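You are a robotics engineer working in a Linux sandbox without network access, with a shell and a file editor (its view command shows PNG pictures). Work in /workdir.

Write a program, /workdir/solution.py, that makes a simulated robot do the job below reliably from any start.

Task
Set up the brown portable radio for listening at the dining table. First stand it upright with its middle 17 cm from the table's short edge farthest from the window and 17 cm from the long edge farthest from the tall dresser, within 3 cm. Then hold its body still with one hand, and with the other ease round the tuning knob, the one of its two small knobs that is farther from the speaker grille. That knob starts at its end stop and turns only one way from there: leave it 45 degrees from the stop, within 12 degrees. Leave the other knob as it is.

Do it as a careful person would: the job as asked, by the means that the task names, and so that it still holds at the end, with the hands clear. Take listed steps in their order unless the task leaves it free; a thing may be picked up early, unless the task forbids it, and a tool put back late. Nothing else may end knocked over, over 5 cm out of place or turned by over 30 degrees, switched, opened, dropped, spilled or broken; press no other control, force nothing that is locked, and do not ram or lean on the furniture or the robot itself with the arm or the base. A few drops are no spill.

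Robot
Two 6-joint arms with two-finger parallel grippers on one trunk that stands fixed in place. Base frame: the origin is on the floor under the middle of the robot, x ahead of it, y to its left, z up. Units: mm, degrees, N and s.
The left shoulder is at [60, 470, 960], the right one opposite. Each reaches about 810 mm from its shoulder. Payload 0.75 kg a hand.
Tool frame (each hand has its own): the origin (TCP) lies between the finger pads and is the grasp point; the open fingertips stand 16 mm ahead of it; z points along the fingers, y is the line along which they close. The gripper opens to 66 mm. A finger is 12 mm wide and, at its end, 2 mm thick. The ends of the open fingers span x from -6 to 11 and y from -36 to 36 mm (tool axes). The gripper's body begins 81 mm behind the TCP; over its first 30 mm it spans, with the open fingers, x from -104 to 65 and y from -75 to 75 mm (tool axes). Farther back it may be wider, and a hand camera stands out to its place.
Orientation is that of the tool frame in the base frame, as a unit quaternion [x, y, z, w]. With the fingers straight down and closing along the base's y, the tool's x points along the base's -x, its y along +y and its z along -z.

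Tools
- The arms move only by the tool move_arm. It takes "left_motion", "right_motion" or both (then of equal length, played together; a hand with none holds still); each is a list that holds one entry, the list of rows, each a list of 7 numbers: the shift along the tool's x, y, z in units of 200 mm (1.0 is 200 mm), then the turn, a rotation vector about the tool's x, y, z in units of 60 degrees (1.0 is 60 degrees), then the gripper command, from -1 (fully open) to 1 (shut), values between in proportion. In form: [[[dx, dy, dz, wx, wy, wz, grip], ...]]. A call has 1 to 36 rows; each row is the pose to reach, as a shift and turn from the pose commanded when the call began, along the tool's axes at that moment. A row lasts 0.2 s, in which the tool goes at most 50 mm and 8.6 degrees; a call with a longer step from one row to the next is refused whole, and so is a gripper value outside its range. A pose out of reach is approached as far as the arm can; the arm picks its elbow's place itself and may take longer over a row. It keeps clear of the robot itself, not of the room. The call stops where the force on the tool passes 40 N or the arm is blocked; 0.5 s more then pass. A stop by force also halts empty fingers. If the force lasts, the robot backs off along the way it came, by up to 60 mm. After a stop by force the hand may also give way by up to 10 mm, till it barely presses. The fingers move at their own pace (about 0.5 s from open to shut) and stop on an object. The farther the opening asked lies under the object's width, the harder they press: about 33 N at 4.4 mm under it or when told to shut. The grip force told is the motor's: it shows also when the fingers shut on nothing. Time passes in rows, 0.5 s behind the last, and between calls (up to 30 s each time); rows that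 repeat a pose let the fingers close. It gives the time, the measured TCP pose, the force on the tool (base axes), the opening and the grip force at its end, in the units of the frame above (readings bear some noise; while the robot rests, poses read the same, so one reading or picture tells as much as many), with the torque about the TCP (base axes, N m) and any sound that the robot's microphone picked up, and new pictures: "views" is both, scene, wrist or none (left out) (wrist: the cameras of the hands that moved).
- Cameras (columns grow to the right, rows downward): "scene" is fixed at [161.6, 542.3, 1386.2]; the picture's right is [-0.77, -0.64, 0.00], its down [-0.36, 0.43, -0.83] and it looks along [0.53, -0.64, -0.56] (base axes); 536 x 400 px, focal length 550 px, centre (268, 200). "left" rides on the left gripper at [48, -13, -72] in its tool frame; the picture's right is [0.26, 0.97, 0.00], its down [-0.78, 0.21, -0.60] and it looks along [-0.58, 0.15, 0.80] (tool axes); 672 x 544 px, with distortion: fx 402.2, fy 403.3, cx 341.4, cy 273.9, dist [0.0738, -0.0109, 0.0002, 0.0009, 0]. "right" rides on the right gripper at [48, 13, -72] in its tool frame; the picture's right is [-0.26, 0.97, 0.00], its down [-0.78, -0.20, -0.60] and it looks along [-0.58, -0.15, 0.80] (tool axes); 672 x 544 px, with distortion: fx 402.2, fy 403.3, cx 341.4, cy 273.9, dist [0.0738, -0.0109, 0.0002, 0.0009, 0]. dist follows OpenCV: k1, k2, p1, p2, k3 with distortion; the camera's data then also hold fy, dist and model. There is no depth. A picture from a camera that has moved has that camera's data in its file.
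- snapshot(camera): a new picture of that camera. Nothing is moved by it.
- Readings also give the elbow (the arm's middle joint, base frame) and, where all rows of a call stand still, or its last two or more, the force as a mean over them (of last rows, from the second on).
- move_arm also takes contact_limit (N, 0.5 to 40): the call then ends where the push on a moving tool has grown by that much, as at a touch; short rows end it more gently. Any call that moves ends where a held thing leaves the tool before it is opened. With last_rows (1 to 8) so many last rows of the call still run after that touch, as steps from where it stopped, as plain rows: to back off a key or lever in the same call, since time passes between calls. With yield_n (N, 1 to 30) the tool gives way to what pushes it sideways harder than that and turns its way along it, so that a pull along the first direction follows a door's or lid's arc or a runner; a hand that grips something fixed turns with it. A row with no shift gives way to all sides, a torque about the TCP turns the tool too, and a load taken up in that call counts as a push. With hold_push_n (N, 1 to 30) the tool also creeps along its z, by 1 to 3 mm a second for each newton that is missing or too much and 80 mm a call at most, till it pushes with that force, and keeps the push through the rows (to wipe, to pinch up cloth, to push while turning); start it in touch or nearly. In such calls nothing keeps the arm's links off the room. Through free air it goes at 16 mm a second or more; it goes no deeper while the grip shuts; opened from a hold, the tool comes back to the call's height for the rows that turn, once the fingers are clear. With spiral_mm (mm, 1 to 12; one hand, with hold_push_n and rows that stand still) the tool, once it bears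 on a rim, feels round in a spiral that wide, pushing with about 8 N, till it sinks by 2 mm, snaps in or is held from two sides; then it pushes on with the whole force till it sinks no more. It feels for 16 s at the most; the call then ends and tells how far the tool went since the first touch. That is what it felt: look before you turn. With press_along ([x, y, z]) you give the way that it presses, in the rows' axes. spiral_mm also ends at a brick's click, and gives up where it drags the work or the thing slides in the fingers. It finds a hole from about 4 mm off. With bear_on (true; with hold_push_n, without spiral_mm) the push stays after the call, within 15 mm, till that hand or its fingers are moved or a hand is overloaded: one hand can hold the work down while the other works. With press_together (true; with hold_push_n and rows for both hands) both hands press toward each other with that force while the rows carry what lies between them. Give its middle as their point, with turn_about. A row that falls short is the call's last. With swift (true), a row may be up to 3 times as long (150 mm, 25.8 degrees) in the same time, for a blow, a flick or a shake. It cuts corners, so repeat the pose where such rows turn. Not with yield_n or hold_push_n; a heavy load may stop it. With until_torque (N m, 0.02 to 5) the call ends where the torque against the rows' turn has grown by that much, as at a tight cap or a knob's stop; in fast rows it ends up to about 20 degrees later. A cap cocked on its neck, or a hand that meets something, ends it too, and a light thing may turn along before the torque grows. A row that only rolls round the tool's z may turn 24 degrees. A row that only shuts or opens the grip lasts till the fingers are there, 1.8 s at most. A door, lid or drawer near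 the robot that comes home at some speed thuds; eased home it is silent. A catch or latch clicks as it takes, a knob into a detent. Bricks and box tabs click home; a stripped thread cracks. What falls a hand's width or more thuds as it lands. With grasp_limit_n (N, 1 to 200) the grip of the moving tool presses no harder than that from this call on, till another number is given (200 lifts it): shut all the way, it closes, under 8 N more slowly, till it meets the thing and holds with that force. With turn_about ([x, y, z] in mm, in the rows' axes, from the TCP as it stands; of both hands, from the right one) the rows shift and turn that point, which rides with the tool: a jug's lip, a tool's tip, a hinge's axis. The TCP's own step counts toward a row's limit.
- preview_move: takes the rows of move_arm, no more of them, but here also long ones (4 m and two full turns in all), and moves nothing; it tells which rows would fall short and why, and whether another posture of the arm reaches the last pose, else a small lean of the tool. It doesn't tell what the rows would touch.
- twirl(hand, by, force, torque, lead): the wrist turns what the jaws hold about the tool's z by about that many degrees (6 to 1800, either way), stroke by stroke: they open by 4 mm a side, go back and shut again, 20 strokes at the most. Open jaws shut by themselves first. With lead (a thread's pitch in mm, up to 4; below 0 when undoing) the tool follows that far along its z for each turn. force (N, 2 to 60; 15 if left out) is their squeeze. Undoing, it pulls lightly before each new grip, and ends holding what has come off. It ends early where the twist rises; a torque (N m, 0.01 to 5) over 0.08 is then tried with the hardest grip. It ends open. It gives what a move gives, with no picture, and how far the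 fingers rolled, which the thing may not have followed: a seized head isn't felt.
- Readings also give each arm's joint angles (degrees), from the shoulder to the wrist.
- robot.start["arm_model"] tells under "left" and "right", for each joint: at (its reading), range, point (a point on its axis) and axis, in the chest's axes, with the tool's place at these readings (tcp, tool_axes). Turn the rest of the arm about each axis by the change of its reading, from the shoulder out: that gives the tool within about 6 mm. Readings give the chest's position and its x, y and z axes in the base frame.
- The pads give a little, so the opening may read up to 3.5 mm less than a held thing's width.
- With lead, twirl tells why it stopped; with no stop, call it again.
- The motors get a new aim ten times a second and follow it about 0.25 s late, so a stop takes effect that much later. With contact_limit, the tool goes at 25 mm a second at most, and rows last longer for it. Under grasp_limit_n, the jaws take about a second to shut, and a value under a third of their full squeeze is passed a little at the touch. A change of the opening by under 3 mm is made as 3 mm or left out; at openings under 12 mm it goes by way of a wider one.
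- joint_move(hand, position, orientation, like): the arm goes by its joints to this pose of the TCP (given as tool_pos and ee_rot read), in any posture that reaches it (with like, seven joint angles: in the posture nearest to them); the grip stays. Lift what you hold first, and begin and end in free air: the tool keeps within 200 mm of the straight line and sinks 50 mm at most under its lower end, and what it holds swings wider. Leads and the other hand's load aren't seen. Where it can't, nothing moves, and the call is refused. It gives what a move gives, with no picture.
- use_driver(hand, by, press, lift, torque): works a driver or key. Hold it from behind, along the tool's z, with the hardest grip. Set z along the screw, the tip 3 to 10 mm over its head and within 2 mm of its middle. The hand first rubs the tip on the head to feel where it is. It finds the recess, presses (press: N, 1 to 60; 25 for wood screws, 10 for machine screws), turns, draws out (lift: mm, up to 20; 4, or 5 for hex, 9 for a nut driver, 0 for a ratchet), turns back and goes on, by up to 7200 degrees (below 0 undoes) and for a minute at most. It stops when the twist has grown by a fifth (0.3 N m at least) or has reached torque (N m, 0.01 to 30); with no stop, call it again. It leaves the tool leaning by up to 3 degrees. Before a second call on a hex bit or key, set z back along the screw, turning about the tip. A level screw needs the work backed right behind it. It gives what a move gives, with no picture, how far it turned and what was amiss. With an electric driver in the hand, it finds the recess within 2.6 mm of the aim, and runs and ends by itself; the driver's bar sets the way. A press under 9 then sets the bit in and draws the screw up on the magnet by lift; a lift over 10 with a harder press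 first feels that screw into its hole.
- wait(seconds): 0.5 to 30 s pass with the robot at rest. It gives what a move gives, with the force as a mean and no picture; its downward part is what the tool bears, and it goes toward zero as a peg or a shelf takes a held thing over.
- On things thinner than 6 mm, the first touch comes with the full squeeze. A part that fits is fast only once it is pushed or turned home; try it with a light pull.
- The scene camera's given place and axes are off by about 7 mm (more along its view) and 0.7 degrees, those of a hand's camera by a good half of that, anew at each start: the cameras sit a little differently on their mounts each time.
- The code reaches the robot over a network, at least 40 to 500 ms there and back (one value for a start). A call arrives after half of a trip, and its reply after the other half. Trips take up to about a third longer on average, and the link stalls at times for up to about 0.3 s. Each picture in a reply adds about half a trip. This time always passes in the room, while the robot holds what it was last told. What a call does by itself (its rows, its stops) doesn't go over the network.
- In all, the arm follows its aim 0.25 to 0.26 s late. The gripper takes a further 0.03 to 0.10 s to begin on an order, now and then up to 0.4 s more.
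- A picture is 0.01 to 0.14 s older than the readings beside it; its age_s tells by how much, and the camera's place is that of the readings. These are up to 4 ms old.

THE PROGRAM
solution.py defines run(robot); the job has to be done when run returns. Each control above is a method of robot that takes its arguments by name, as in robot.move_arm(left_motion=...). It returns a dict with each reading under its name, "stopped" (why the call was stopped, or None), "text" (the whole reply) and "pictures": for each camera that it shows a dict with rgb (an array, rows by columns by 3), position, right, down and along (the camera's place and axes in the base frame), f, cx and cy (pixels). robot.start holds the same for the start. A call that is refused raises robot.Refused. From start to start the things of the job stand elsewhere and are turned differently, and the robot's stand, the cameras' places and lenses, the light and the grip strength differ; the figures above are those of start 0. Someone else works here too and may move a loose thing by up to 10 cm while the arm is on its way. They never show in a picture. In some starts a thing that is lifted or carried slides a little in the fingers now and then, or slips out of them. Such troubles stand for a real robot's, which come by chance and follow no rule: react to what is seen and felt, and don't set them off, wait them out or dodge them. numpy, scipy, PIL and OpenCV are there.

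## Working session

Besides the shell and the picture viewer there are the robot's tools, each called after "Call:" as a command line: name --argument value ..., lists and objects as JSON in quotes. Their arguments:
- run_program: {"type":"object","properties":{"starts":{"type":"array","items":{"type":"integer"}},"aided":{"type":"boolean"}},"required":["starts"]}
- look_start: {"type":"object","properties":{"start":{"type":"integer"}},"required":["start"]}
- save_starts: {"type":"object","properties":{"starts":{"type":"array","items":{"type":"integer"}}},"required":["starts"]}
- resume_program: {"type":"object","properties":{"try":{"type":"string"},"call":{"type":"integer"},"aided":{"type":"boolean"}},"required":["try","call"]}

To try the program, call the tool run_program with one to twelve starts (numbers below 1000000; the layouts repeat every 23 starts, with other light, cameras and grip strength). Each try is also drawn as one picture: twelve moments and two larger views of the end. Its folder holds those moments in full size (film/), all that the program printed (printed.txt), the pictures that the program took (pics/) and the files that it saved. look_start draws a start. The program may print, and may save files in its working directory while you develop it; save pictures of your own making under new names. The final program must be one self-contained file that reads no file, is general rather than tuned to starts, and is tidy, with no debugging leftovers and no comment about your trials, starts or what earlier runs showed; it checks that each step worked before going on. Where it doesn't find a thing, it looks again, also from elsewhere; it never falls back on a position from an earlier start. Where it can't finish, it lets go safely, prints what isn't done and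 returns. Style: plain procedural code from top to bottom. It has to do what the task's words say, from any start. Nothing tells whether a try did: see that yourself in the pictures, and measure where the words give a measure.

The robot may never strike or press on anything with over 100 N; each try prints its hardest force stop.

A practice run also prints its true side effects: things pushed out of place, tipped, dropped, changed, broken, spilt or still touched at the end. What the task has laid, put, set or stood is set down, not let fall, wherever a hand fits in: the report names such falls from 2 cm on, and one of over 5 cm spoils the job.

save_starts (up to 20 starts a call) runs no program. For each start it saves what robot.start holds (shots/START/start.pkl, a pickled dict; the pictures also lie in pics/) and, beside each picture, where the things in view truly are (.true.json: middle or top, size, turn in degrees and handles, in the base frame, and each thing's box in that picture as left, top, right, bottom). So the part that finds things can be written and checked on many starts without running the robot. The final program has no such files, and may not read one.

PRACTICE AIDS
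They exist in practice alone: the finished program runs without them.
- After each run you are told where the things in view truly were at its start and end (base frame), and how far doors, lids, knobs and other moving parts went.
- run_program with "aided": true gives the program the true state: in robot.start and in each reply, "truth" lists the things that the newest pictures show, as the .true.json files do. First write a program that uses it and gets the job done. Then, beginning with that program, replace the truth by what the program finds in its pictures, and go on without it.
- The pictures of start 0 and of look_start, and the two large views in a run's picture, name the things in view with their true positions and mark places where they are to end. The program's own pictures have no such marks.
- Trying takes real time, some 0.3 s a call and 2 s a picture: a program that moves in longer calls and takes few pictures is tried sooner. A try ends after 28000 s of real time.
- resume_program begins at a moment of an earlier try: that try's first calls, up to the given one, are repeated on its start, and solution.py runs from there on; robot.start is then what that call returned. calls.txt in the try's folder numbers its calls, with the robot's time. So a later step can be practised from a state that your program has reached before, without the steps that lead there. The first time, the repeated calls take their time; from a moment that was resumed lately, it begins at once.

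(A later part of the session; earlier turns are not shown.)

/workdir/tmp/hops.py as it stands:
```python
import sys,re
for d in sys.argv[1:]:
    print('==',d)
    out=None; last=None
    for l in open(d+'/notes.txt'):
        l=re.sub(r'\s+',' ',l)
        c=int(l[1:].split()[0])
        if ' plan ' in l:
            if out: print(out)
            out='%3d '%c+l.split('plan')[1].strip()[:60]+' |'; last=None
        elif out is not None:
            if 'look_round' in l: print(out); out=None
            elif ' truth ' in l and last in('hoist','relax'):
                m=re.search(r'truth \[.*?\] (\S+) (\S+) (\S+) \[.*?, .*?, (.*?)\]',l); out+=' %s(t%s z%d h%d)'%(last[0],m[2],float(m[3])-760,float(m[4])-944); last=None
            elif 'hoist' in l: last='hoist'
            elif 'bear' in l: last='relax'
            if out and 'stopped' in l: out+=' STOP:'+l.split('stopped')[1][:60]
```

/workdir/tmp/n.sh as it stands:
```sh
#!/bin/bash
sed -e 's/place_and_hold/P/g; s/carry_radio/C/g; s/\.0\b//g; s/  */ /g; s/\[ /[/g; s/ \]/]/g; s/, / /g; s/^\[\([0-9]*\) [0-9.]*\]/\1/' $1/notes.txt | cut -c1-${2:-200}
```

```bash
cd /workdir && python3 tmp/hops.py runs/016_*; for s in 18 20 21 22 4 8; do echo == $s; tmp/n.sh runs/016_start$s 210 | grep -E "twist_knob|bear|hold " ; done | cut -c1-170
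```

```text
== runs/016_start18
  7 18.59 left [20 10] [488.7 114.5] 17.50 | h(t1 z18 h20) h(t1 z20 h22) h(t1 z19 h22) h(t1 z19 h21) h(t1 z19 h21) h(t1 z18 h20) r(t0 z0 h0)
== runs/016_start20
  7 19.42 left [25 10] [488.9 100.7] 22.50 | h(t3 z16 h22) h(t4 z12 h20) h(t3 z12 h19) h(t4 z8 h17) r(t3 z-1 h3)
== runs/016_start21
  7 18.35 left [ 0 25] [456.4 70.5] 17.50 | h(t2 z19 h22) h(t1 z19 h22) h(t2 z16 h20) h(t1 z16 h19) h(t2 z14 h18) h(t1 z15 h18) r(t2 z-1 h3)
== runs/016_start22
  7 30.37 left [45 0] [454.3 81.7] 25.00 | h(t1 z15 h17) h(t1 z14 h17) h(t1 z15 h18) h(t2 z14 h18) h(t1 z15 h18) r(t1 z0 h1)
== runs/016_start4
  7 26.28 left [25 10] [467.2 67.7] 25.00 | h(t3 z18 h22) h(t3 z18 h20) h(t3 z17 h20) h(t2 z17 h20) r(t2 z0 h1)
== runs/016_start8
  7 17.39 left [ 0 30] [491.2 104. ] 20.00 | h(t3 z15 h22) h(t3 z13 h21) h(t4 z10 h18) h(t4 z9 h17) h(t4 z8 h17) h(t4 z7 h16) r(t2 z-1 h5)
== 18
39 bear<let_go l n=2 [489. 112. 943.] err [0.6 -0.3 -0.9] 0.4 tau [-0. 2.4 0.1] F10 lead [-0. 0.9 -0.5] sag [-0.1 0.3 -0.2] gap 11 q [45 32 68 -16 64 -29] 
40 bear<let_go l n=2 [489. 111. 943.] err [-0.8 -0.4 -0.2] 0.3 tau [-0.5 0.4 1.2] F10 lead [-0.1 0.3 -0.2] sag [-0.1 0.3 -0.2] gap 11 q [45 32 68 -16 64 -29] 
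58 bear<hold_radio l n=2 [487. 142. 930.] err [0.1 -0.3 -2.9] 0.6 tau [-0.6 -7.4 2.7] F16 lead [-0.2 -1.5 0.9] sag [-0.2 1. 0.2] gap 17 q [34 28 76 10 62 -46] 
59 bear<hold_radio l n=2 [487. 143. 930.] err [0. 0.1 0.] 0.2 tau [-0.4 -9.2 4.7] F18 lead [-0.2 -2. 0.7] sag [-0.2 1. 0.2] gap 17 q [34 28 76 10 62 -46] 
61 hold [-0.7 0.3 -1.4] True
75 set_opening<twist_knob r n=1 [466. -2. 822.] err [0. 0. 0.] 0 tau [-0.4 -2.8 -1.] F15 lead [-0.2 0.5 -0.5] sag [0.1 1.5 -0.3] gap 27 q [64 51 80 90 -51 -83] 
76 twist_knob<tune r n=23 [470. -7. 827.] err [2.7 -0.2 4.5] 0.7 tau [0.5 4.9 2.2] F25 lead [-0. 2.6 0.3] sag [0.1 1.5 -0.3] gap 27 q [57 44 95 56 -34 -15] 
79 set_opening<twist_knob r n=1 [470. -7. 827.] err [0. 0. 0.] 0 tau [0.1 0. 0.5] F3 lead [-0. 2.6 0.3] sag [0.1 1.5 -0.3] gap 39 q [57 44 95 56 -34 -15] 
80 twist_knob r n=6 [434. -15. 826.] err [-2.5 1.4 -1.2] 0.8 tau [0.7 4. 1.4] F18 lead [0.2 2.7 0.] sag [-0.1 1.1 -0.3] gap 39 q [60 41 102 54 -37 -10] 
86 bear<let_go l n=2 [485. 141. 930.] err [0. -0.1 -0.2] 0.1 tau [-0.9 -4.5 1.9] F9 lead [-0.2 -0.4 0.2] sag [-0.2 1. 0.2] gap 7 q [34 28 76 10 63 -46] 
87 bear<let_go l n=2 [485. 141. 930.] err [-0.2 -0.1 -0.] 0.1 tau [-0.4 -0.1 -1.2] F8 lead [-0.1 1. 0.2] sag [-0.2 1. 0.2] gap 7 q [34 28 76 10 63 -46] 
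== 20
34 bear<let_go l n=2 [492. 94. 955.] err [-0.2 -1.4 -1.] 0.4 tau [-0.3 3.3 -0.6] F10 lead [-0.1 1.1 0.3] sag [-0.2 0.1 0.4] gap 12 q [47 32 67 -19 63 -14] 
35 bear<let_go l n=2 [490. 91. 954.] err [-2. -2.6 -1.1] 0.5 tau [0.1 -0.3 1.3] F8 lead [0.1 0.1 0.3] sag [-0.2 0.1 0.4] gap 12 q [48 32 67 -19 63 -14] 
36 bear<let_go l n=2 [487. 88. 954.] err [-2.6 -2.9 -0.7] 0.5 tau [-0.4 -0.4 -1.2] F10 lead [0.2 0.2 0.4] sag [-0.2 0.1 0.4] gap 12 q [48 32 67 -19 63 -14] 
37 bear<let_go l n=2 [485. 86. 953.] err [-2.2 -2.5 -0.7] 0.5 tau [-0.1 -0.1 -0.3] F3 lead [0.1 0.1 0.4] sag [-0.2 0.1 0.4] gap 12 q [48 32 67 -19 63 -14] 
55 bear<hold_radio l n=2 [478. 138. 929.] err [-0.4 0.1 -3.7] 0.6 tau [-0.4 -7.1 4.] F14 lead [-0. -1.7 0.8] sag [0.1 0.7 0.3] gap 17 q [33 28 77 18 61 -41] 
56 bear<hold_radio l n=2 [478. 138. 929.] err [0.2 0. -0.1] 0 tau [0.1 -8.9 4.9] F18 lead [0.1 -2.1 1.] sag [0.1 0.7 0.3] gap 16 q [33 28 77 18 61 -41] 
58 hold [2. 2.5 -2.6] True
70 set_opening<twist_knob r n=1 [465. -8. 823.] err [0. 0. 0.] 0 tau [-0.7 -2.2 -0.6] F11 lead [-0.2 0.6 -0.7] sag [0.2 1.4 -0.3] gap 27 q [61 50 85 84 -48 -76] 
71 twist_knob<tune r n=23 [469. -15. 825.] err [2.1 -2.3 1.6] 0.7 tau [-0.7 3.7 1.] F16 lead [0.1 2.5 0.1] sag [0.2 1.4 -0.3] gap 27 q [53 44 97 47 -33 -5] 
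74 set_opening<twist_knob r n=1 [468. -14. 825.] err [0. 0. 0.] 0 tau [-0.4 4.2 1.2] F18 lead [0.1 2.4 0.] sag [0.2 1.4 -0.3] gap 39 q [53 44 97 46 -32 -4] 
75 twist_knob r n=6 [435. -24. 827.] err [0.2 2.4 2.5] 0.2 tau [0.2 3.5 1.6] F18 lead [0.2 2.7 0.5] sag [0. 1.2 0.1] gap 39 q [56 40 105 46 -37 -2] 
81 bear<let_go l n=2 [482. 140. 929.] err [0. 0.1 0.2] 0.1 tau [1.2 -2.3 0.2] F8 lead [0.2 -0.5 0.3] sag [0.1 0.7 0.3] gap 7 q [33 28 76 18 61 -41] 
82 bear<let_go l n=2 [482. 140. 929.] err [0. 0. 0.1] 0 tau [0.7 0.9 1.7] F13 lead [0.1 0.7 0.3] sag [0.1 0.7 0.3] gap 7 q [33 28 76 18 61 -41] 
== 21
37 bear<let_go l n=2 [456. 71. 946.] err [-0.5 -0.4 -0.4] 0.3 tau [0.2 1.3 0.8] F10 lead [-0. 0.8 0.] sag [-0.1 0.8 0.1] gap 12 q [41 29 73 16 57 -35] 
55 bear<hold_radio l n=2 [446. 104. 929.] err [0. -0. -2.7] 0.2 tau [-0.9 -7.8 1.7] F20 lead [-0. -1.7 0.3] sag [-0.1 0.6 -0.1] gap 17 q [39 27 78 13 60 -36] 
56 bear<hold_radio l n=2 [446. 104. 929.] err [0.1 0.1 0.] 0 tau [-0.2 -9. 3.6] F19 lead [-0.1 -2.3 0.6] sag [-0.1 0.6 -0.1] gap 17 q [39 27 78 13 60 -36] 
58 hold [0.5 -0.2 -2.2] True
71 set_opening<twist_knob r n=1 [428. -39. 822.] err [0. 0. 0.] 0 tau [-0.8 -1.6 -2.4] F16 lead [-0.3 0.6 -0.5] sag [0.1 1.5 -0.4] gap 27 q [65 44 96 82 -52 -68] 
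72 twist_knob<tune r n=23 [430. -45. 823.] err [0.8 -1. 0.6] 0.8 tau [-1.4 2.8 0.4] F11 lead [-0.2 2.5 -0.] sag [0.1 1.5 -0.4] gap 27 q [58 38 109 47 -40 0] 
75 set_opening<twist_knob r n=1 [430. -44. 825.] err [0. 0. 0.] 0 tau [0.2 2.9 0.5] F11 lead [-0.1 2.5 -0.1] sag [0.1 1.5 -0.4] gap 39 q [58 38 109 46 -40 0] 
76 twist_knob r n=6 [397. -51. 829.] err [-0. 3.3 3.8] 0.8 tau [0.7 3.5 1.4] F16 lead [0.1 2.5 0.2] sag [-0.2 1.1 -0.1] gap 39 q [61 36 115 47 -44 2] 
82 bear<let_go l n=2 [446. 104. 929.] err [-0.2 0. 0.1] 0 tau [-0.5 -4.4 1.7] F9 lead [-0. -0.8 -0.1] sag [-0.1 0.6 -0.1] gap 7 q [40 27 78 13 60 -36] 
83 bear<let_go l n=2 [446. 104. 930.] err [0.2 -0.1 0.3] 0 tau [-0.1 -0.4 0.1] F1 lead [-0.1 0.6 0.1] sag [-0.1 0.6 -0.1] gap 7 q [40 27 78 13 60 -36] 
== 22
37 bear<let_go l n=2 [456. 84. 943.] err [0.1 0.3 -0.1] 0.2 tau [1.1 0.9 -1.3] F7 lead [-0.2 1. -0.3] sag [-0.1 0.8 0.1] gap 9 q [60 42 59 -46 80 4] 
38 bear<let_go l n=2 [456. 84. 943.] err [0.1 0. 0.] 0 tau [0.7 0.5 -0.4] F2 lead [-0.1 0.8 0.1] sag [-0.1 0.8 0.1] gap 9 q [60 42 59 -46 80 4] 
56 bear<hold_radio l n=2 [443. 113. 926.] err [-1.6 -0.4 -9.7] 1.2 tau [-0.4 -6.3 6.2] F22 lead [-0.3 -1.3 1.1] sag [-0.3 0.7 0.6] gap 17 q [41 26 81 8 56 -26] 
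57 bear<hold_radio l n=2 [443. 113. 926.] err [-0. 0.1 0.1] 0.2 tau [-0.9 -8.9 5.1] F18 lead [-0.3 -2.4 1.1] sag [-0.3 0.7 0.6] gap 17 q [41 26 81 8 56 -26] 
59 hold [-2.7 -0.7 -5.9] True
71 set_opening<twist_knob r n=1 [445. -33. 822.] err [0. 0. 0.] 0 tau [0. -2.5 -1.2] F13 lead [-0.1 0.3 -0.6] sag [0.2 1.1 -0.2] gap 27 q [64 44 98 70 -49 -66] 
72 twist_knob<tune r n=23 [448. -35. 827.] err [0.5 2.6 4.3] 0.5 tau [-0.5 2.6 2.5] F18 lead [-0.2 2.1 0.5] sag [0.2 1.1 -0.2] gap 27 q [56 39 109 32 -39 3] 
75 set_opening<twist_knob r n=1 [448. -36. 826.] err [0. 0. 0.] 0 tau [-0.2 3.1 1.4] F15 lead [-0.2 2. 0.2] sag [0.2 1.1 -0.2] gap 39 q [56 39 109 32 -39 3] 
76 twist_knob r n=6 [414. -50. 825.] err [-1.6 0.9 -0.8] 0.6 tau [0.3 3.4 1.8] F17 lead [0.2 2.5 0.1] sag [0. 1. -0.2] gap 39 q [59 36 116 32 -44 5] 
82 bear<let_go l n=2 [442. 112. 926.] err [-0.1 -0.1 0.] 0.2 tau [-0.5 -4. 0.9] F10 lead [-0.3 -0.8 0.7] sag [-0.3 0.7 0.6] gap 7 q [41 26 81 8 56 -26] 
83 bear<let_go l n=2 [442. 112. 926.] err [-0.2 0. 0.1] 0.2 tau [-0.5 1.5 -1.7] F7 lead [-0.2 0.7 0.7] sag [-0.3 0.7 0.6] gap 7 q [41 26 81 8 56 -26] 
== 4
33 bear<let_go l n=2 [468. 72. 941.] err [1.1 2.2 -2.1] 0.7 tau [1. 0.3 1.7] F14 lead [0.1 0.8 0.] sag [0.1 0.8 0.5] gap 9 q [54 36 62 -28 70 -7] 
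34 bear<let_go l n=2 [468. 72. 941.] err [0. 0.1 0.] 0.4 tau [0.9 -0.3 2.7] F19 lead [0.1 0.6 0.] sag [0.1 0.8 0.5] gap 9 q [54 36 63 -28 70 -8] 
35 bear<let_go l n=2 [468. 72. 941.] err [-0.3 -0.1 -0.] 0.2 tau [0.1 0.7 0.1] F4 lead [0.2 0.9 0.7] sag [0.1 0.8 0.5] gap 9 q [54 36 63 -28 70 -8] 
53 bear<hold_radio l n=2 [448. 105. 928.] err [0.6 -0. -3.8] 0.5 tau [0.8 -6.1 1.6] F15 lead [0.1 -1.8 0.3] sag [-0. 0.5 -0.2] gap 17 q [42 25 83 5 54 -26] 
54 bear<hold_radio l n=2 [448. 105. 928.] err [0.1 0. 0.] 0 tau [-0.2 -8.1 2.4] F19 lead [-0. -2.4 0.5] sag [-0. 0.5 -0.2] gap 17 q [42 25 83 5 54 -26] 
56 hold [-2.5 -1.2 -4.1] True
68 set_opening<twist_knob r n=1 [448. -40. 822.] err [0. 0. 0.] 0 tau [-0.4 -2.4 -2.] F17 lead [-0.1 0.3 -0.8] sag [0.2 1. -0.5] gap 27 q [61 44 97 72 -43 -66] 
69 twist_knob<tune r n=23 [453. -50. 820.] err [2.4 -4.5 -2.6] 1.3 tau [-0.1 2.6 0.1] F9 lead [0.1 2.4 -0.1] sag [0.2 1. -0.5] gap 27 q [52 39 108 28 -33 9] 
72 set_opening<twist_knob r n=1 [453. -50. 820.] err [0. 0. 0.] 0 tau [0.1 0.1 0.5] F2 lead [0.1 2.3 -0.1] sag [0.2 1. -0.5] gap 39 q [52 39 108 28 -33 9] 
73 twist_knob r n=6 [420. -59. 823.] err [-1.3 5.9 2.7] 1.6 tau [0.6 2.7 2.4] F17 lead [0.1 2.5 0.2] sag [-0.2 1.4 -0.3] gap 39 q [55 36 115 28 -38 11] 
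79 bear<let_go l n=2 [445. 103. 928.] err [-0.7 -0.2 0.1] 0.3 tau [0.6 -3.5 1.4] F8 lead [0.1 -0.8 -0.1] sag [-0. 0.5 -0.2] gap 7 q [43 25 82 5 54 -26] 
80 bear<let_go l n=2 [445. 103. 928.] err [0. -0.2 0.] 0 tau [0.2 -0.5 -2.1] F13 lead [0. 0.5 -0.1] sag [-0. 0.5 -0.2] gap 7 q [43 25 82 5 54 -26] 
== 8
37 bear<let_go l n=2 [493. 109. 950.] err [0.6 0.1 0.2] 0.3 tau [0.5 1.8 -1.6] F6 lead [0.3 1. -0.2] sag [0.3 0.3 -0.] gap 12 q [35 27 76 18 54 -49] 
38 bear<let_go l n=2 [494. 111. 950.] err [1.3 1.4 -0.5] 0.2 tau [-0.1 -0.4 -1.5] F11 lead [0.1 0.4 0.1] sag [0.3 0.3 -0.] gap 12 q [35 27 76 18 54 -49] 
56 bear<hold_radio l n=2 [487. 151. 930.] err [-0. -0.1 -2.] 0.1 tau [-0. -8.3 4.4] F17 lead [0.1 -1.7 0.9] sag [0. 0.8 0.5] gap 16 q [34 26 80 11 60 -47] 
57 bear<hold_radio l n=2 [487. 151. 930.] err [0.4 0.1 -0.] 0.5 tau [-0.3 -9.7 6.4] F21 lead [-0.1 -2.2 0.9] sag [0. 0.8 0.5] gap 16 q [34 26 80 11 60 -47] 
59 hold [-0.2 1. -2.3] True
75 set_opening<twist_knob r n=1 [476. 6. 824.] err [0. 0. 0.] 0 tau [-0.6 -2.3 0.8] F5 lead [-0.1 0.4 -0.4] sag [0.1 1.3 -0.6] gap 27 q [62 52 79 86 -44 -81] 
76 twist_knob<tune r n=23 [480. -3. 820.] err [2.3 -3. -3.3] 1.1 tau [-0.8 4.5 -0.1] F14 lead [0.2 3.1 -0.1] sag [0.1 1.3 -0.6] gap 27 q [55 46 93 46 -29 -5] 
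79 set_opening<twist_knob r n=1 [480. -3. 821.] err [0. 0. 0.] 0 tau [0.1 -0.3 -0.8] F5 lead [0.2 3. -0.1] sag [0.1 1.3 -0.6] gap 39 q [55 46 93 46 -29 -5] 
80 twist_knob r n=6 [448. -11. 828.] err [0.8 3.9 7.2] 0.9 tau [0.7 3.7 1.8] F19 lead [0.2 2.5 0.3] sag [-0.1 1. -0.1] gap 39 q [58 42 100 45 -34 -2] 
86 bear<let_go l n=2 [488. 152. 930.] err [-0.1 0. 0.1] 0.1 tau [0.2 -5. 4.1] F14 lead [0.1 -0.5 0.5] sag [0. 0.8 0.5] gap 7 q [34 26 79 11 60 -47] 
87 bear<let_go l n=2 [488. 152. 930.] err [-0.2 -0. 0.1] 0.2 tau [0.4 0. -1.3] F8 lead [0. 0.8 0.4] sag [0. 0.8 0.5] gap 7 q [34 26 79 11 60 -47] 
```

View /workdir/runs/016_start18/film.png

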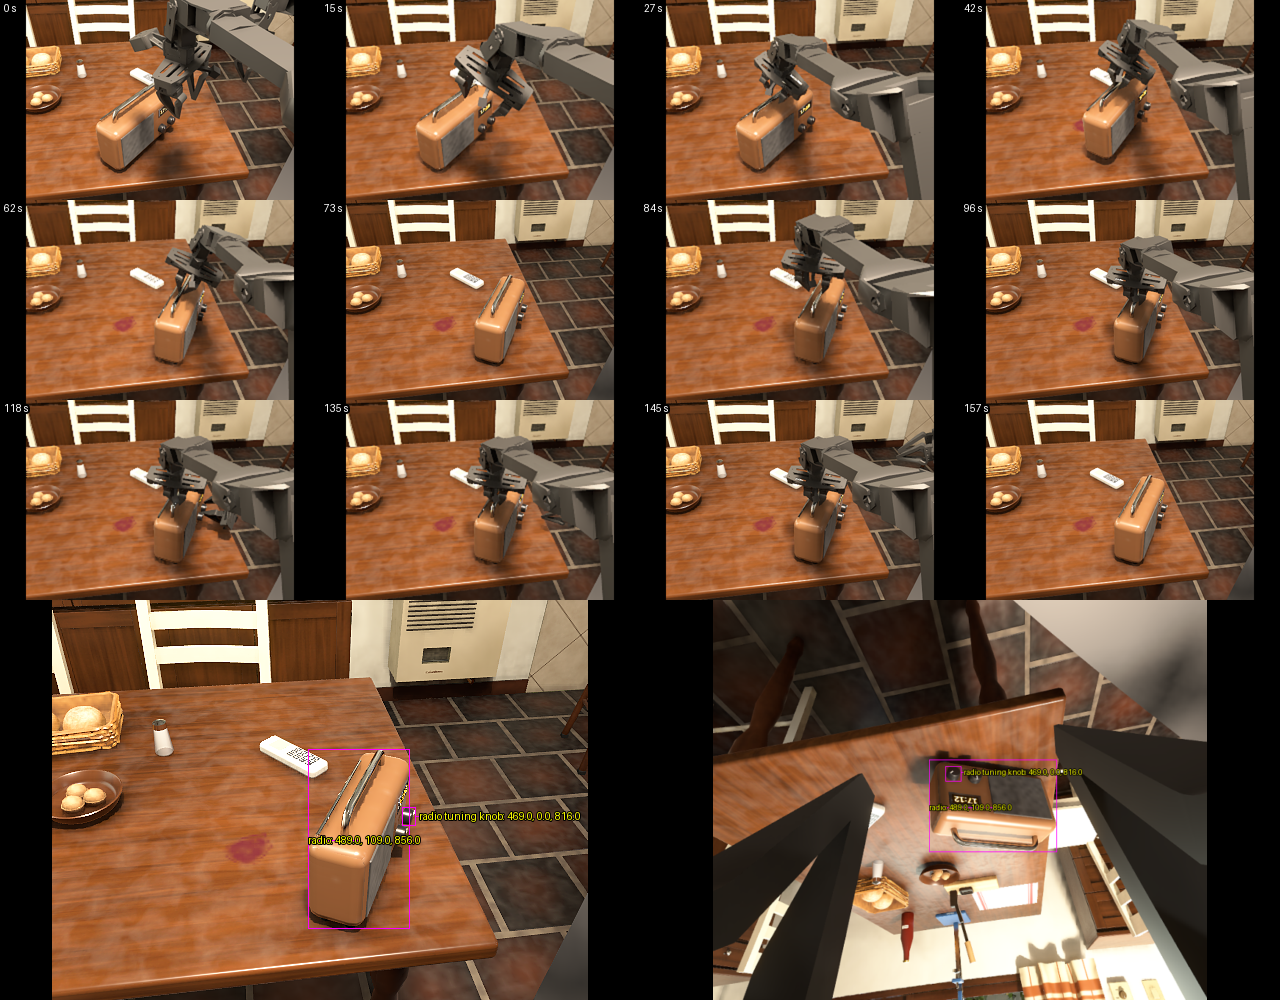

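Call:
run_program --starts '[100,101,102,103,104,105,106,107,108,109,110,111]' --aided true

```text
start 100: the program ran to its end; ended at 188 s after 122 calls; force stops 0; side effects: none; picture: runs/017_start100/film.png
truly, at the start (base frame, mm): radio middle [523.0, 237.0, 856.0], turned -90.0 degrees; dining table top [1096.0, 318.0, 760.0], turned -135.0 degrees; radio tuning knob middle [472.0, 138.0, 816.0], turned to 0.0 degrees (shut 0.0, open 270.0); radio volume knob middle [472.0, 185.0, 816.0], turned to 0.0 degrees (shut 0.0, open 270.0)
truly, at the end (base frame, mm): radio middle [485.0, 107.0, 856.0], turned -75.0 degrees; radio tuning knob middle [462.0, -1.0, 816.0], turned to 46.8 degrees (shut 0.0, open 270.0)
truly, parts that move: radio tuning knob turns from 0 (shut) to 270 (open) degrees: 0 at the start, 0 to 46.9 on the way, 46.8 at the end; radio volume knob turns from 0 (shut) to 270 (open) degrees: 0 at the start, 0 to 0 on the way, 0 at the end
Done: the radio stands 4 mm from its place, with its tuning knob turned.

start 101: the program ran to its end; ended at 148 s after 88 calls; force stops 0; side effects: none; picture: runs/017_start101/film.png
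truly, at the start (base frame, mm): radio middle [456.0, -1.0, 856.0], turned -90.0 degrees; dining table top [1131.0, 212.0, 760.0], turned -135.0 degrees; radio tuning knob middle [405.0, -100.0, 816.0], turned to 0.0 degrees (shut 0.0, open 270.0); radio volume knob middle [405.0, -53.0, 816.0], turned to 0.0 degrees (shut 0.0, open 270.0)
truly, at the end (base frame, mm): radio middle [523.0, 6.0, 856.0], turned -65.0 degrees; radio tuning knob middle [518.0, -105.0, 816.0], turned to 43.5 degrees (shut 0.0, open 270.0)
truly, parts that move: radio tuning knob turns from 0 (shut) to 270 (open) degrees: 0 at the start, 0 to 43.5 on the way, 43.5 at the end; radio volume knob turns from 0 (shut) to 270 (open) degrees: 0 at the start, 0 to 0 on the way, 0 at the end
Done: the radio stands 2 mm from its place, with its tuning knob turned.

start 102: the program ran to its end; ended at 188 s after 99 calls; force stops 0; side effects: none; picture: runs/017_start102/film.png
truly, at the start (base frame, mm): radio middle [600.0, 216.0, 856.0], turned -90.0 degrees; radio tuning knob middle [549.0, 118.0, 816.0], turned to 0.0 degrees (shut 0.0, open 270.0); radio volume knob middle [549.0, 164.0, 816.0], turned to 0.0 degrees (shut 0.0, open 270.0); cordless phone middle [728.0, -91.0, 773.0], turned -95.0 degrees
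truly, at the end (base frame, mm): radio middle [444.0, 71.0, 856.0], turned -68.0 degrees; radio tuning knob middle [434.0, -40.0, 816.0], turned to 44.1 degrees (shut 0.0, open 270.0)
truly, parts that move: radio tuning knob turns from 0 (shut) to 270 (open) degrees: 0 at the start, 0 to 44.1 on the way, 44.1 at the end; radio volume knob turns from 0 (shut) to 270 (open) degrees: 0 at the start, 0 to 0 on the way, 0 at the end
Done: the radio stands 11 mm from its place, with its tuning knob turned.

start 103: the program ran to its end; ended at 182 s after 111 calls; force stops 0; side effects: none; picture: runs/017_start103/film.png
truly, at the start (base frame, mm): radio middle [581.0, -3.0, 856.0], turned -90.0 degrees; dining table top [1096.0, 247.0, 760.0], turned -135.0 degrees; radio tuning knob middle [529.0, -102.0, 816.0], turned to 0.0 degrees (shut 0.0, open 270.0); radio volume knob middle [529.0, -55.0, 816.0], turned to 0.0 degrees (shut 0.0, open 270.0)
truly, at the end (base frame, mm): radio middle [491.0, 42.0, 856.0], turned -65.0 degrees; radio tuning knob middle [487.0, -69.0, 816.0], turned to 44.1 degrees (shut 0.0, open 270.0)
truly, parts that move: radio tuning knob turns from 0 (shut) to 270 (open) degrees: 0 at the start, 0 to 44.1 on the way, 44.1 at the end; radio volume knob turns from 0 (shut) to 270 (open) degrees: 0 at the start, 0 to 0 on the way, 0 at the end
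Done: the radio stands 6 mm from its place, with its tuning knob turned.

start 104: the program ran to its end; ended at 147 s after 90 calls; force stops 0; side effects: none; picture: runs/017_start104/film.png
truly, at the start (base frame, mm): radio middle [537.0, -1.0, 856.0], turned -90.0 degrees; dining table top [1061.0, 142.0, 760.0], turned -135.0 degrees; radio tuning knob middle [485.0, -100.0, 816.0], turned to 0.0 degrees (shut 0.0, open 270.0); radio volume knob middle [485.0, -53.0, 816.0], turned to 0.0 degrees (shut 0.0, open 270.0)
truly, at the end (base frame, mm): radio middle [456.0, -68.0, 856.0], turned -74.0 degrees; radio tuning knob middle [435.0, -177.0, 816.0], turned to 45.5 degrees (shut 0.0, open 270.0); radio volume knob middle [422.0, -132.0, 816.0], turned to 0.0 degrees (shut 0.0, open 270.0)
truly, parts that move: radio tuning knob turns from 0 (shut) to 270 (open) degrees: 0 at the start, 0 to 45.5 on the way, 45.5 at the end; radio volume knob turns from 0 (shut) to 270 (open) degrees: 0 at the start, 0 to 0 on the way, 0 at the end
Done: the radio stands 3 mm from its place, with its tuning knob turned.

start 105: the program ran to its end; ended at 151 s after 94 calls; force stops 0; side effects: none; picture: runs/017_start105/film.png
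truly, at the start (base frame, mm): radio middle [544.0, 23.0, 856.0], turned -90.0 degrees; dining table top [1061.0, 141.0, 760.0], turned -135.0 degrees; radio tuning knob middle [493.0, -75.0, 816.0], turned to 0.0 degrees (shut 0.0, open 270.0); radio volume knob middle [493.0, -29.0, 816.0], turned to 0.0 degrees (shut 0.0, open 270.0)
truly, at the end (base frame, mm): radio middle [461.0, -80.0, 856.0], turned -89.0 degrees; radio tuning knob middle [412.0, -180.0, 816.0], turned to 45.2 degrees (shut 0.0, open 270.0); radio volume knob middle [411.0, -133.0, 816.0], turned to 0.0 degrees (shut 0.0, open 270.0)
truly, parts that move: radio tuning knob turns from 0 (shut) to 270 (open) degrees: 0 at the start, 0 to 45.2 on the way, 45.2 at the end; radio volume knob turns from 0 (shut) to 270 (open) degrees: 0 at the start, 0 to 0 on the way, 0 at the end
Done: the radio stands 14 mm from its place, with its tuning knob turned.

start 106: the program ran to its end; ended at 191 s after 117 calls; force stops 0; side effects: none; picture: runs/017_start106/film.png
truly, at the start (base frame, mm): radio middle [521.0, 200.0, 856.0], turned -90.0 degrees; dining table top [1061.0, 283.0, 760.0], turned -135.0 degrees; radio tuning knob middle [470.0, 101.0, 816.0], turned to 0.0 degrees (shut 0.0, open 270.0); radio volume knob middle [470.0, 147.0, 816.0], turned to 0.0 degrees (shut 0.0, open 270.0)
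truly, at the end (base frame, mm): radio middle [458.0, 74.0, 856.0], turned -71.0 degrees; radio tuning knob middle [443.0, -37.0, 816.0], turned to 46.2 degrees (shut 0.0, open 270.0)
truly, parts that move: radio tuning knob turns from 0 (shut) to 270 (open) degrees: 0 at the start, 0 to 46.2 on the way, 46.2 at the end; radio volume knob turns from 0 (shut) to 270 (open) degrees: 0 at the start, 0 to 0 on the way, 0 at the end
Done: the radio stands 3 mm from its place, with its tuning knob turned.

start 107: the program ran to its end; ended at 314 s after 214 calls; force stops 0; side effects: radio tipped; radio on the floor; radio volume is still touched; radio tuning is still touched; picture: runs/017_start107/film.png
truly, at the start (base frame, mm): radio middle [567.0, 22.0, 856.0], turned -90.0 degrees; dining table top [1061.0, 71.0, 760.0], turned -135.0 degrees; radio tuning knob middle [516.0, -77.0, 816.0], turned to 0.0 degrees (shut 0.0, open 270.0); radio volume knob middle [516.0, -30.0, 816.0], turned to 0.0 degrees (shut 0.0, open 270.0)
truly, at the end (base frame, mm): radio middle [228.0, 66.0, 121.0], turned 178.0 degrees; dining table top [1061.0, 71.0, 760.0], turned -135.0 degrees
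truly, parts that move: radio tuning knob turns from 0 (shut) to 270 (open) degrees: 0 at the start, 0 to 0.1 on the way, 0.1 at the end; radio volume knob turns from 0 (shut) to 270 (open) degrees: 0 at the start, 0 to 0 on the way, 0 at the end
Not done: the radio and the table's corner were not both found

start 108: the program ran to its end; ended at 156 s after 98 calls; force stops 0; side effects: none; picture: runs/017_start108/film.png
truly, at the start (base frame, mm): radio middle [636.0, 170.0, 856.0], turned -90.0 degrees; dining table top [1096.0, 318.0, 760.0], turned -135.0 degrees; radio tuning knob middle [585.0, 72.0, 816.0], turned to 0.0 degrees (shut 0.0, open 270.0); radio volume knob middle [585.0, 118.0, 816.0], turned to 0.0 degrees (shut 0.0, open 270.0)
truly, at the end (base frame, mm): radio middle [483.0, 108.0, 856.0], turned -65.0 degrees; radio tuning knob middle [478.0, -3.0, 816.0], turned to 46.0 degrees (shut 0.0, open 270.0)
truly, parts that move: radio tuning knob turns from 0 (shut) to 270 (open) degrees: 0 at the start, 0 to 46 on the way, 46 at the end; radio volume knob turns from 0 (shut) to 270 (open) degrees: 0 at the start, 0 to 0 on the way, 0 at the end
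Done: the radio stands 7 mm from its place, with its tuning knob turned.

start 109: the program ran to its end; ended at 166 s after 94 calls; force stops 0; side effects: none; picture: runs/017_start109/film.png
truly, at the start (base frame, mm): radio middle [523.0, 28.0, 856.0], turned -90.0 degrees; dining table top [1131.0, 354.0, 760.0], turned -135.0 degrees; radio tuning knob middle [471.0, -70.0, 816.0], turned to 0.0 degrees (shut 0.0, open 270.0); radio volume knob middle [471.0, -24.0, 816.0], turned to 0.0 degrees (shut 0.0, open 270.0)
truly, at the end (base frame, mm): radio middle [528.0, 145.0, 856.0], turned -48.0 degrees; radio tuning knob middle [556.0, 37.0, 816.0], turned to 46.0 degrees (shut 0.0, open 270.0)
truly, parts that move: radio tuning knob turns from 0 (shut) to 270 (open) degrees: 0 at the start, 0 to 46.4 on the way, 46 at the end; radio volume knob turns from 0 (shut) to 270 (open) degrees: 0 at the start, 0 to 0 on the way, 0 at the end
Done: the radio stands 5 mm from its place, with its tuning knob turned.

start 110: the program ran to its end; ended at 155 s after 98 calls; force stops 0; side effects: none; picture: runs/017_start110/film.png
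truly, at the start (base frame, mm): radio middle [571.0, 215.0, 856.0], turned -90.0 degrees; dining table top [1096.0, 318.0, 760.0], turned -135.0 degrees; radio tuning knob middle [519.0, 116.0, 816.0], turned to 0.0 degrees (shut 0.0, open 270.0); radio volume knob middle [519.0, 163.0, 816.0], turned to 0.0 degrees (shut 0.0, open 270.0)
truly, at the end (base frame, mm): radio middle [488.0, 113.0, 856.0], turned -64.0 degrees; radio tuning knob middle [485.0, 2.0, 816.0], turned to 45.4 degrees (shut 0.0, open 270.0)
truly, parts that move: radio tuning knob turns from 0 (shut) to 270 (open) degrees: 0 at the start, 0 to 45.4 on the way, 45.4 at the end; radio volume knob turns from 0 (shut) to 270 (open) degrees: 0 at the start, 0 to 0 on the way, 0 at the end
Done: the radio stands 3 mm from its place, with its tuning knob turned.

start 111: the program ran to its end; ended at 155 s after 91 calls; force stops 0; side effects: none; picture: runs/017_start111/film.png
truly, at the start (base frame, mm): radio middle [384.0, 69.0, 856.0], turned -90.0 degrees; dining table top [1061.0, 283.0, 760.0], turned -135.0 degrees; radio tuning knob middle [333.0, -30.0, 816.0], turned to 0.0 degrees (shut 0.0, open 270.0); radio volume knob middle [333.0, 17.0, 816.0], turned to 0.0 degrees (shut 0.0, open 270.0)
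truly, at the end (base frame, mm): radio middle [463.0, 74.0, 856.0], turned -67.0 degrees; dining table top [1061.0, 283.0, 760.0], turned -135.0 degrees; radio tuning knob middle [454.0, -37.0, 816.0], turned to 45.8 degrees (shut 0.0, open 270.0)
truly, parts that move: radio tuning knob turns from 0 (shut) to 270 (open) degrees: 0 at the start, 0 to 45.8 on the way, 45.8 at the end; radio volume knob turns from 0 (shut) to 270 (open) degrees: 0 at the start, 0 to 0 on the way, 0 at the end
Done: the radio stands 7 mm from its place, with its tuning knob turned.
```

View /workdir/runs/017_start107/film.png

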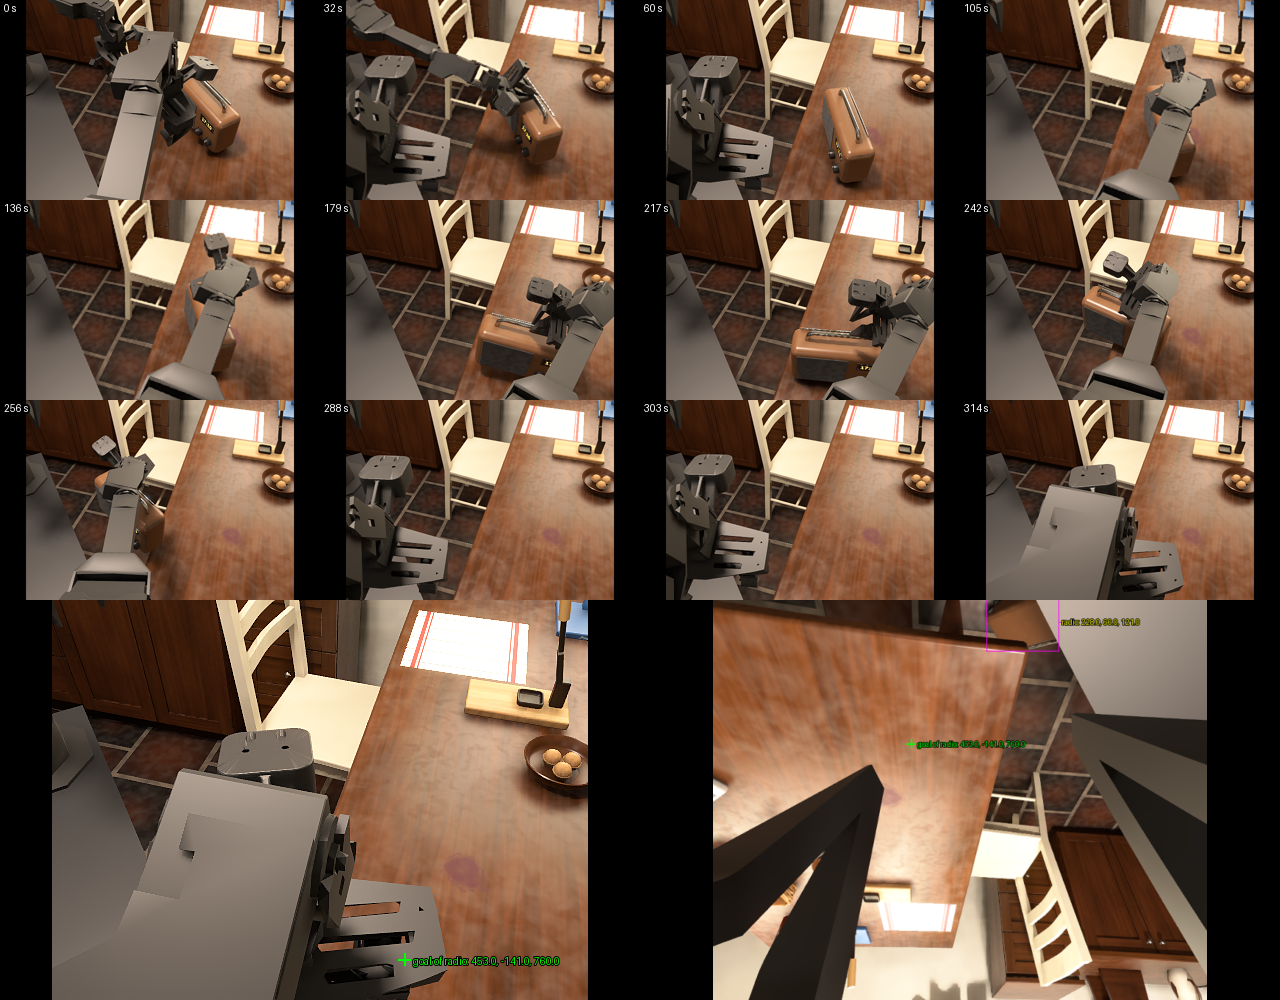

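```bash
cd /workdir && python3 tmp/hops.py runs/017_*; tmp/n.sh runs/017_start107 400 | grep -E "survey|plan|askew|stopped|UNSURE" | cut -c1-200 | head -40
```

```text
== runs/017_start100
  7 18.19 left [ 0 25] [505.2 91.5] 22.50 | h(t4 z14 h23) h(t0 z0 h0) r(t5 z-1 h10)
 35 22.53 left [ 5 20] [501.9 97.2] 15.00 | h(t1 z19 h20) h(t0 z19 h19) h(t0 z17 h18) h(t1 z15 h17) r(t1 z0 h0)
== runs/017_start101
  7 35.98 right [50 5] [529.2 9.5] 25.00 | h(t1 z18 h20) h(t1 z17 h20) h(t1 z16 h20) h(t2 z14 h19) r(t0 z0 h0)
== runs/017_start102
  7 25.84 left [30 10] [468.3 77.5] 22.50 | h(t1 z19 h21) h(t1 z18 h20) h(t1 z18 h20) h(t1 z18 h20) h(t2 z17 h19) h(t2 z16 h19) h(t2 z15 h17) h(t2 z19 h21) h(t2 z19 h21) r(t2 z-1 h1)
== runs/017_start103
  7 80.03 left [60 20] [503.9 53.6] 37.50 | h(t1 z19 h21) h(t1 z20 h24) h(t2 z18 h22) STOP: in row 6 (left hand): the held thing left the tool; the com r(t0 z0 h0)
 36 39.17 right [55 5] [504.1 52.2] 25.00 | h(t1 z17 h19) h(t1 z17 h20) r(t1 z0 h2)
== runs/017_start104
  7 41.76 left [30 35] [456.4 -61.6] 17.50 | h(t2 z16 h19) h(t2 z17 h21) h(t2 z17 h22) h(t2 z17 h20) h(t2 z16 h19) r(t1 z0 h0)
== runs/017_start105
  7 58.23 left [25 35] [459.5 -65.3] 7.50 | h(t5 z11 h22) h(t5 z9 h20) h(t4 z5 h14) h(t4 z5 h14) h(t6 z5 h19) h(t7 z8 h23) r(t4 z-2 h6)
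== runs/017_start106
  7 17.75 left [ 0 20] [461.7 72.9] 17.50 | h(t1 z21 h22) h(t1 z18 h21) h(t0 z0 h0) STOP: in row 1 (left hand): the held thing left the tool; the com h(t0 z0 h0)
 37 15.89 left [ 5 15] [462.7 77. ] 20.00 | h(t0 z19 h20) h(t1 z19 h20) h(t1 z18 h20) r(t0 z0 h0)
== runs/017_start107
  7 93.36 left [60 10] [518.9 -57.4] -20.00 | h(t1 z17 h18) h(t1 z19 h20) h(t1 z19 h21) h(t1 z19 h20) r(t1 z0 h0)
 43 36.16 right [10 35] [ 458.9 -138.9] 40.00 | STOP: in row 4 (right hand): the held thing left the tool; the co h(t0 z0 h0)
 64 49.64 right [10 35] [ 458.6 -139.5] 47.50 | STOP: in row 1 (right hand): the held thing left the tool; the co h(t0 z0 h0)
 87 87.06 right [10 35] [ 459.9 -138.2] 55.00 | h(t4 z11 h20) h(t4 z12 h21) h(t4 z11 h20) h(t4 z8 h18) h(t4 z9 h19) h(t5 z10 h20) h(t5 z10 h20) h(t5 z9 h20) h(t6 z9 h22) h(t6 z10 h23) r(t4 z-1 h8)
139 45.82 right [15 35] [327.4 118.3] 7.50 | h(t3 z13 h21) h(t3 z13 h20) h(t3 z12 h19) h(t3 z12 h19) h(t4 z12 h20) h(t3 z12 h20) h(t4 z13 h22) h(t4 z12 h21) h(t4 z14 h22) h(t4 z13 h23) h(t5 z14 h26) r(t5 z-23 h-16)
== runs/017_start108
  7 36.04 left [50 0] [496.7 110.4] 25.00 | h(t2 z19 h20) h(t2 z19 h21) h(t2 z19 h21) h(t2 z18 h20) h(t2 z15 h18) h(t2 z13 h17) h(t2 z16 h19) r(t0 z0 h0)
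== runs/017_start109
  7 46.81 left [45 10] [532.3 145.3] 42.50 | h(t1 z20 h22) h(t0 z17 h18) h(t0 z16 h17) h(t0 z20 h21) h(t0 z21 h22) h(t1 z19 h21) r(t1 z0 h0)
== runs/017_start110
  7 19.85 left [15 10] [493.1 116.1] 27.50 | h(t1 z20 h22) h(t1 z21 h23) h(t1 z20 h22) h(t1 z18 h20) h(t1 z17 h18) h(t0 z22 h23) r(t1 z-1 h2)
== runs/017_start111
  7 41.18 right [50 15] [464.7 76.3] 22.50 | h(t1 z22 h24) h(t1 z22 h25) h(t1 z20 h22) r(t0 z0 h1)
7 survey [571.4 24.8] -0.07 goal [458.9 -137.4] corner yaw -44.91 off [112.5 162.3]
7 plan 93.36 left [60 10] [518.9 -57.4] -20.00
43 survey [522.4 -56.4] -20.00 goal [458.9 -138.9] corner yaw -44.40 off [63.5 82.5]
43 plan 36.16 right [10 35] [458.9 -138.9] 40.00
55 hoist r n=2 [527. -52. 979.] err [2.8 2.8 17.6] 2.1 tau [-0.6 0.2 0.] F2 lead [0. 0. 0.] sag [0.2 -0.1 -0.] gap 0 q [37 33 64 15 48 -38] stopped in row 4 (right hand): the held thing left the tool;
64 survey [534.8 -45.2] -19.95 goal [458.6 -139.5] corner yaw -44.19 off [76.2 94.2]
64 plan 49.64 right [10 35] [458.6 -139.5] 47.50
78 hoist r n=7 [536. -41. 975.] err [5.9 11. 12.4] 7.7 tau [-0.2 0.4 -0.4] F2 lead [0. 0. 0.] sag [0.1 -0.2 0.1] gap 0 q [37 37 58 15 52 -37] stopped in row 1 (right hand): the held thing left the too
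87 survey [546.6 -31.7] -19.92 goal [459.9 -138.2] corner yaw -44.21 off [86.7 106.4]
87 plan 87.06 right [10 35] [459.9 -138.2] 55.00
115 watch left UNSURE 30 0.28 0.29 seen off [-61.2 311.6 -17.6] [-0.2 0.2 -21.7]
116 watch scene UNSURE 78 0.61 0.59 seen off [8.3 1.3 1.2] [1.5 0.4 -2.5]
118 watch left UNSURE 33 0.30 0.27 seen off [-7.1 307.2 -20.9] [0.3 0.1 -29.1]
119 watch scene UNSURE 72 0.56 0.56 seen off [9.7 0.8 -1.] [1.4 0.4 -3.2]
121 watch left UNSURE 34 0.31 0.26 seen off [59.7 310.2 -19.2] [-0.2 -0.9 -37.3]
122 watch scene UNSURE 65 0.51 0.47 seen off [10.4 0.2 -1.6] [0.7 0.3 -3.9]
124 watch left UNSURE 33 0.30 0.28 seen off [106. 293.3 -26.2] [-0.3 0.2 -44.1]
125 watch scene UNSURE 61 0.48 0.47 seen off [8.5 0.2 1.] [0.4 0.5 -3.9]
139 search left UNSURE 46 0.36 0.30 seen off [813. -306.7 742.2] [-0. 1.1 -73.1]
139 survey [449.6 -118.4] 55.29 goal [327.4 118.3] corner yaw -54.42 off [122.2 -236.8]
139 plan 45.82 right [15 35] [327.4 118.3] 7.50
144 watch scene UNSURE 71 0.55 0.56 seen off [-1.7 -0. 3.6] [-0.1 -0.3 0.3]
146 watch scene UNSURE 49 0.38 0.44 seen off [-2.2 0. 5.1] [-0.1 -0.4 0.6]
153 watch scene UNSURE 70 0.55 0.57 seen off [9.6 5. 2.1] [0.9 -0.9 -1.6]
155 watch scene UNSURE 71 0.55 0.56 seen off [8. 4.8 3.5] [1.1 -1. -1.7]
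157 watch scene UNSURE 69 0.54 0.52 seen off [8.2 6.1 3.7] [1.4 -1.1 -1.2]
159 watch scene UNSURE 63 0.49 0.50 seen off [7.6 6.3 3.8] [2.1 -1.1 -0.4]
161 watch scene UNSURE 63 0.49 0.56 seen off [9.2 8.3 2.8] [1.6 -0.9 -0.2]
163 watch scene UNSURE 32 0.25 0.22 seen off [412.1 95.5 -13.4] [0.2 -0.1 -19.4]
165 watch scene UNSURE 50 0.39 0.46 seen off [10.2 11.9 0.9] [0.9 -0.8 -0.3]
167 watch scene UNSURE 27 0.31 0.24 seen off [-96.4 -176.3 -21.2] [0.2 -0.3 32.2]
169 watch scene UNSURE 26 0.26 0.19 seen off [-89.5 -178.2 -25.6] [0.4 0.2 35.6]
171 watch scene UNSURE 37 0.29 0.24 seen off [-21.5 -73.1 -16.1] [0.3 0.1 -2.1]
173 watch scene UNSURE 40 0.31 0.31 seen off [-1.9 -66.6 -11.2] [0. 0.4 37.5]
194 search scene UNSURE 41 0.32 0.28 seen off [309.8 404.6 757.] [-0. 0.2 60.8]
194 search left UNSURE 29 0.27 0.26 seen off [282.5 131.8 756.9] [-0. -0.6 10.6]
194 search right UNSURE 34 0.46 0.37 seen off [331.7 264.2 764.5] [-0.1 -0.9 1.7]
198 search scene UNSURE 35 0.27 0.33 seen off [294. 385.8 777.6] [0.6 -0.5 48.7]
198 search left UNSURE 34 0.37 0.35 seen off [353.4 69.1 751.4] [0.1 2. -45.2]
198 search right UNSURE 24 0.30 0.20 seen off [314. -44.3 758.6] [2.2 0.9 17.1]
```

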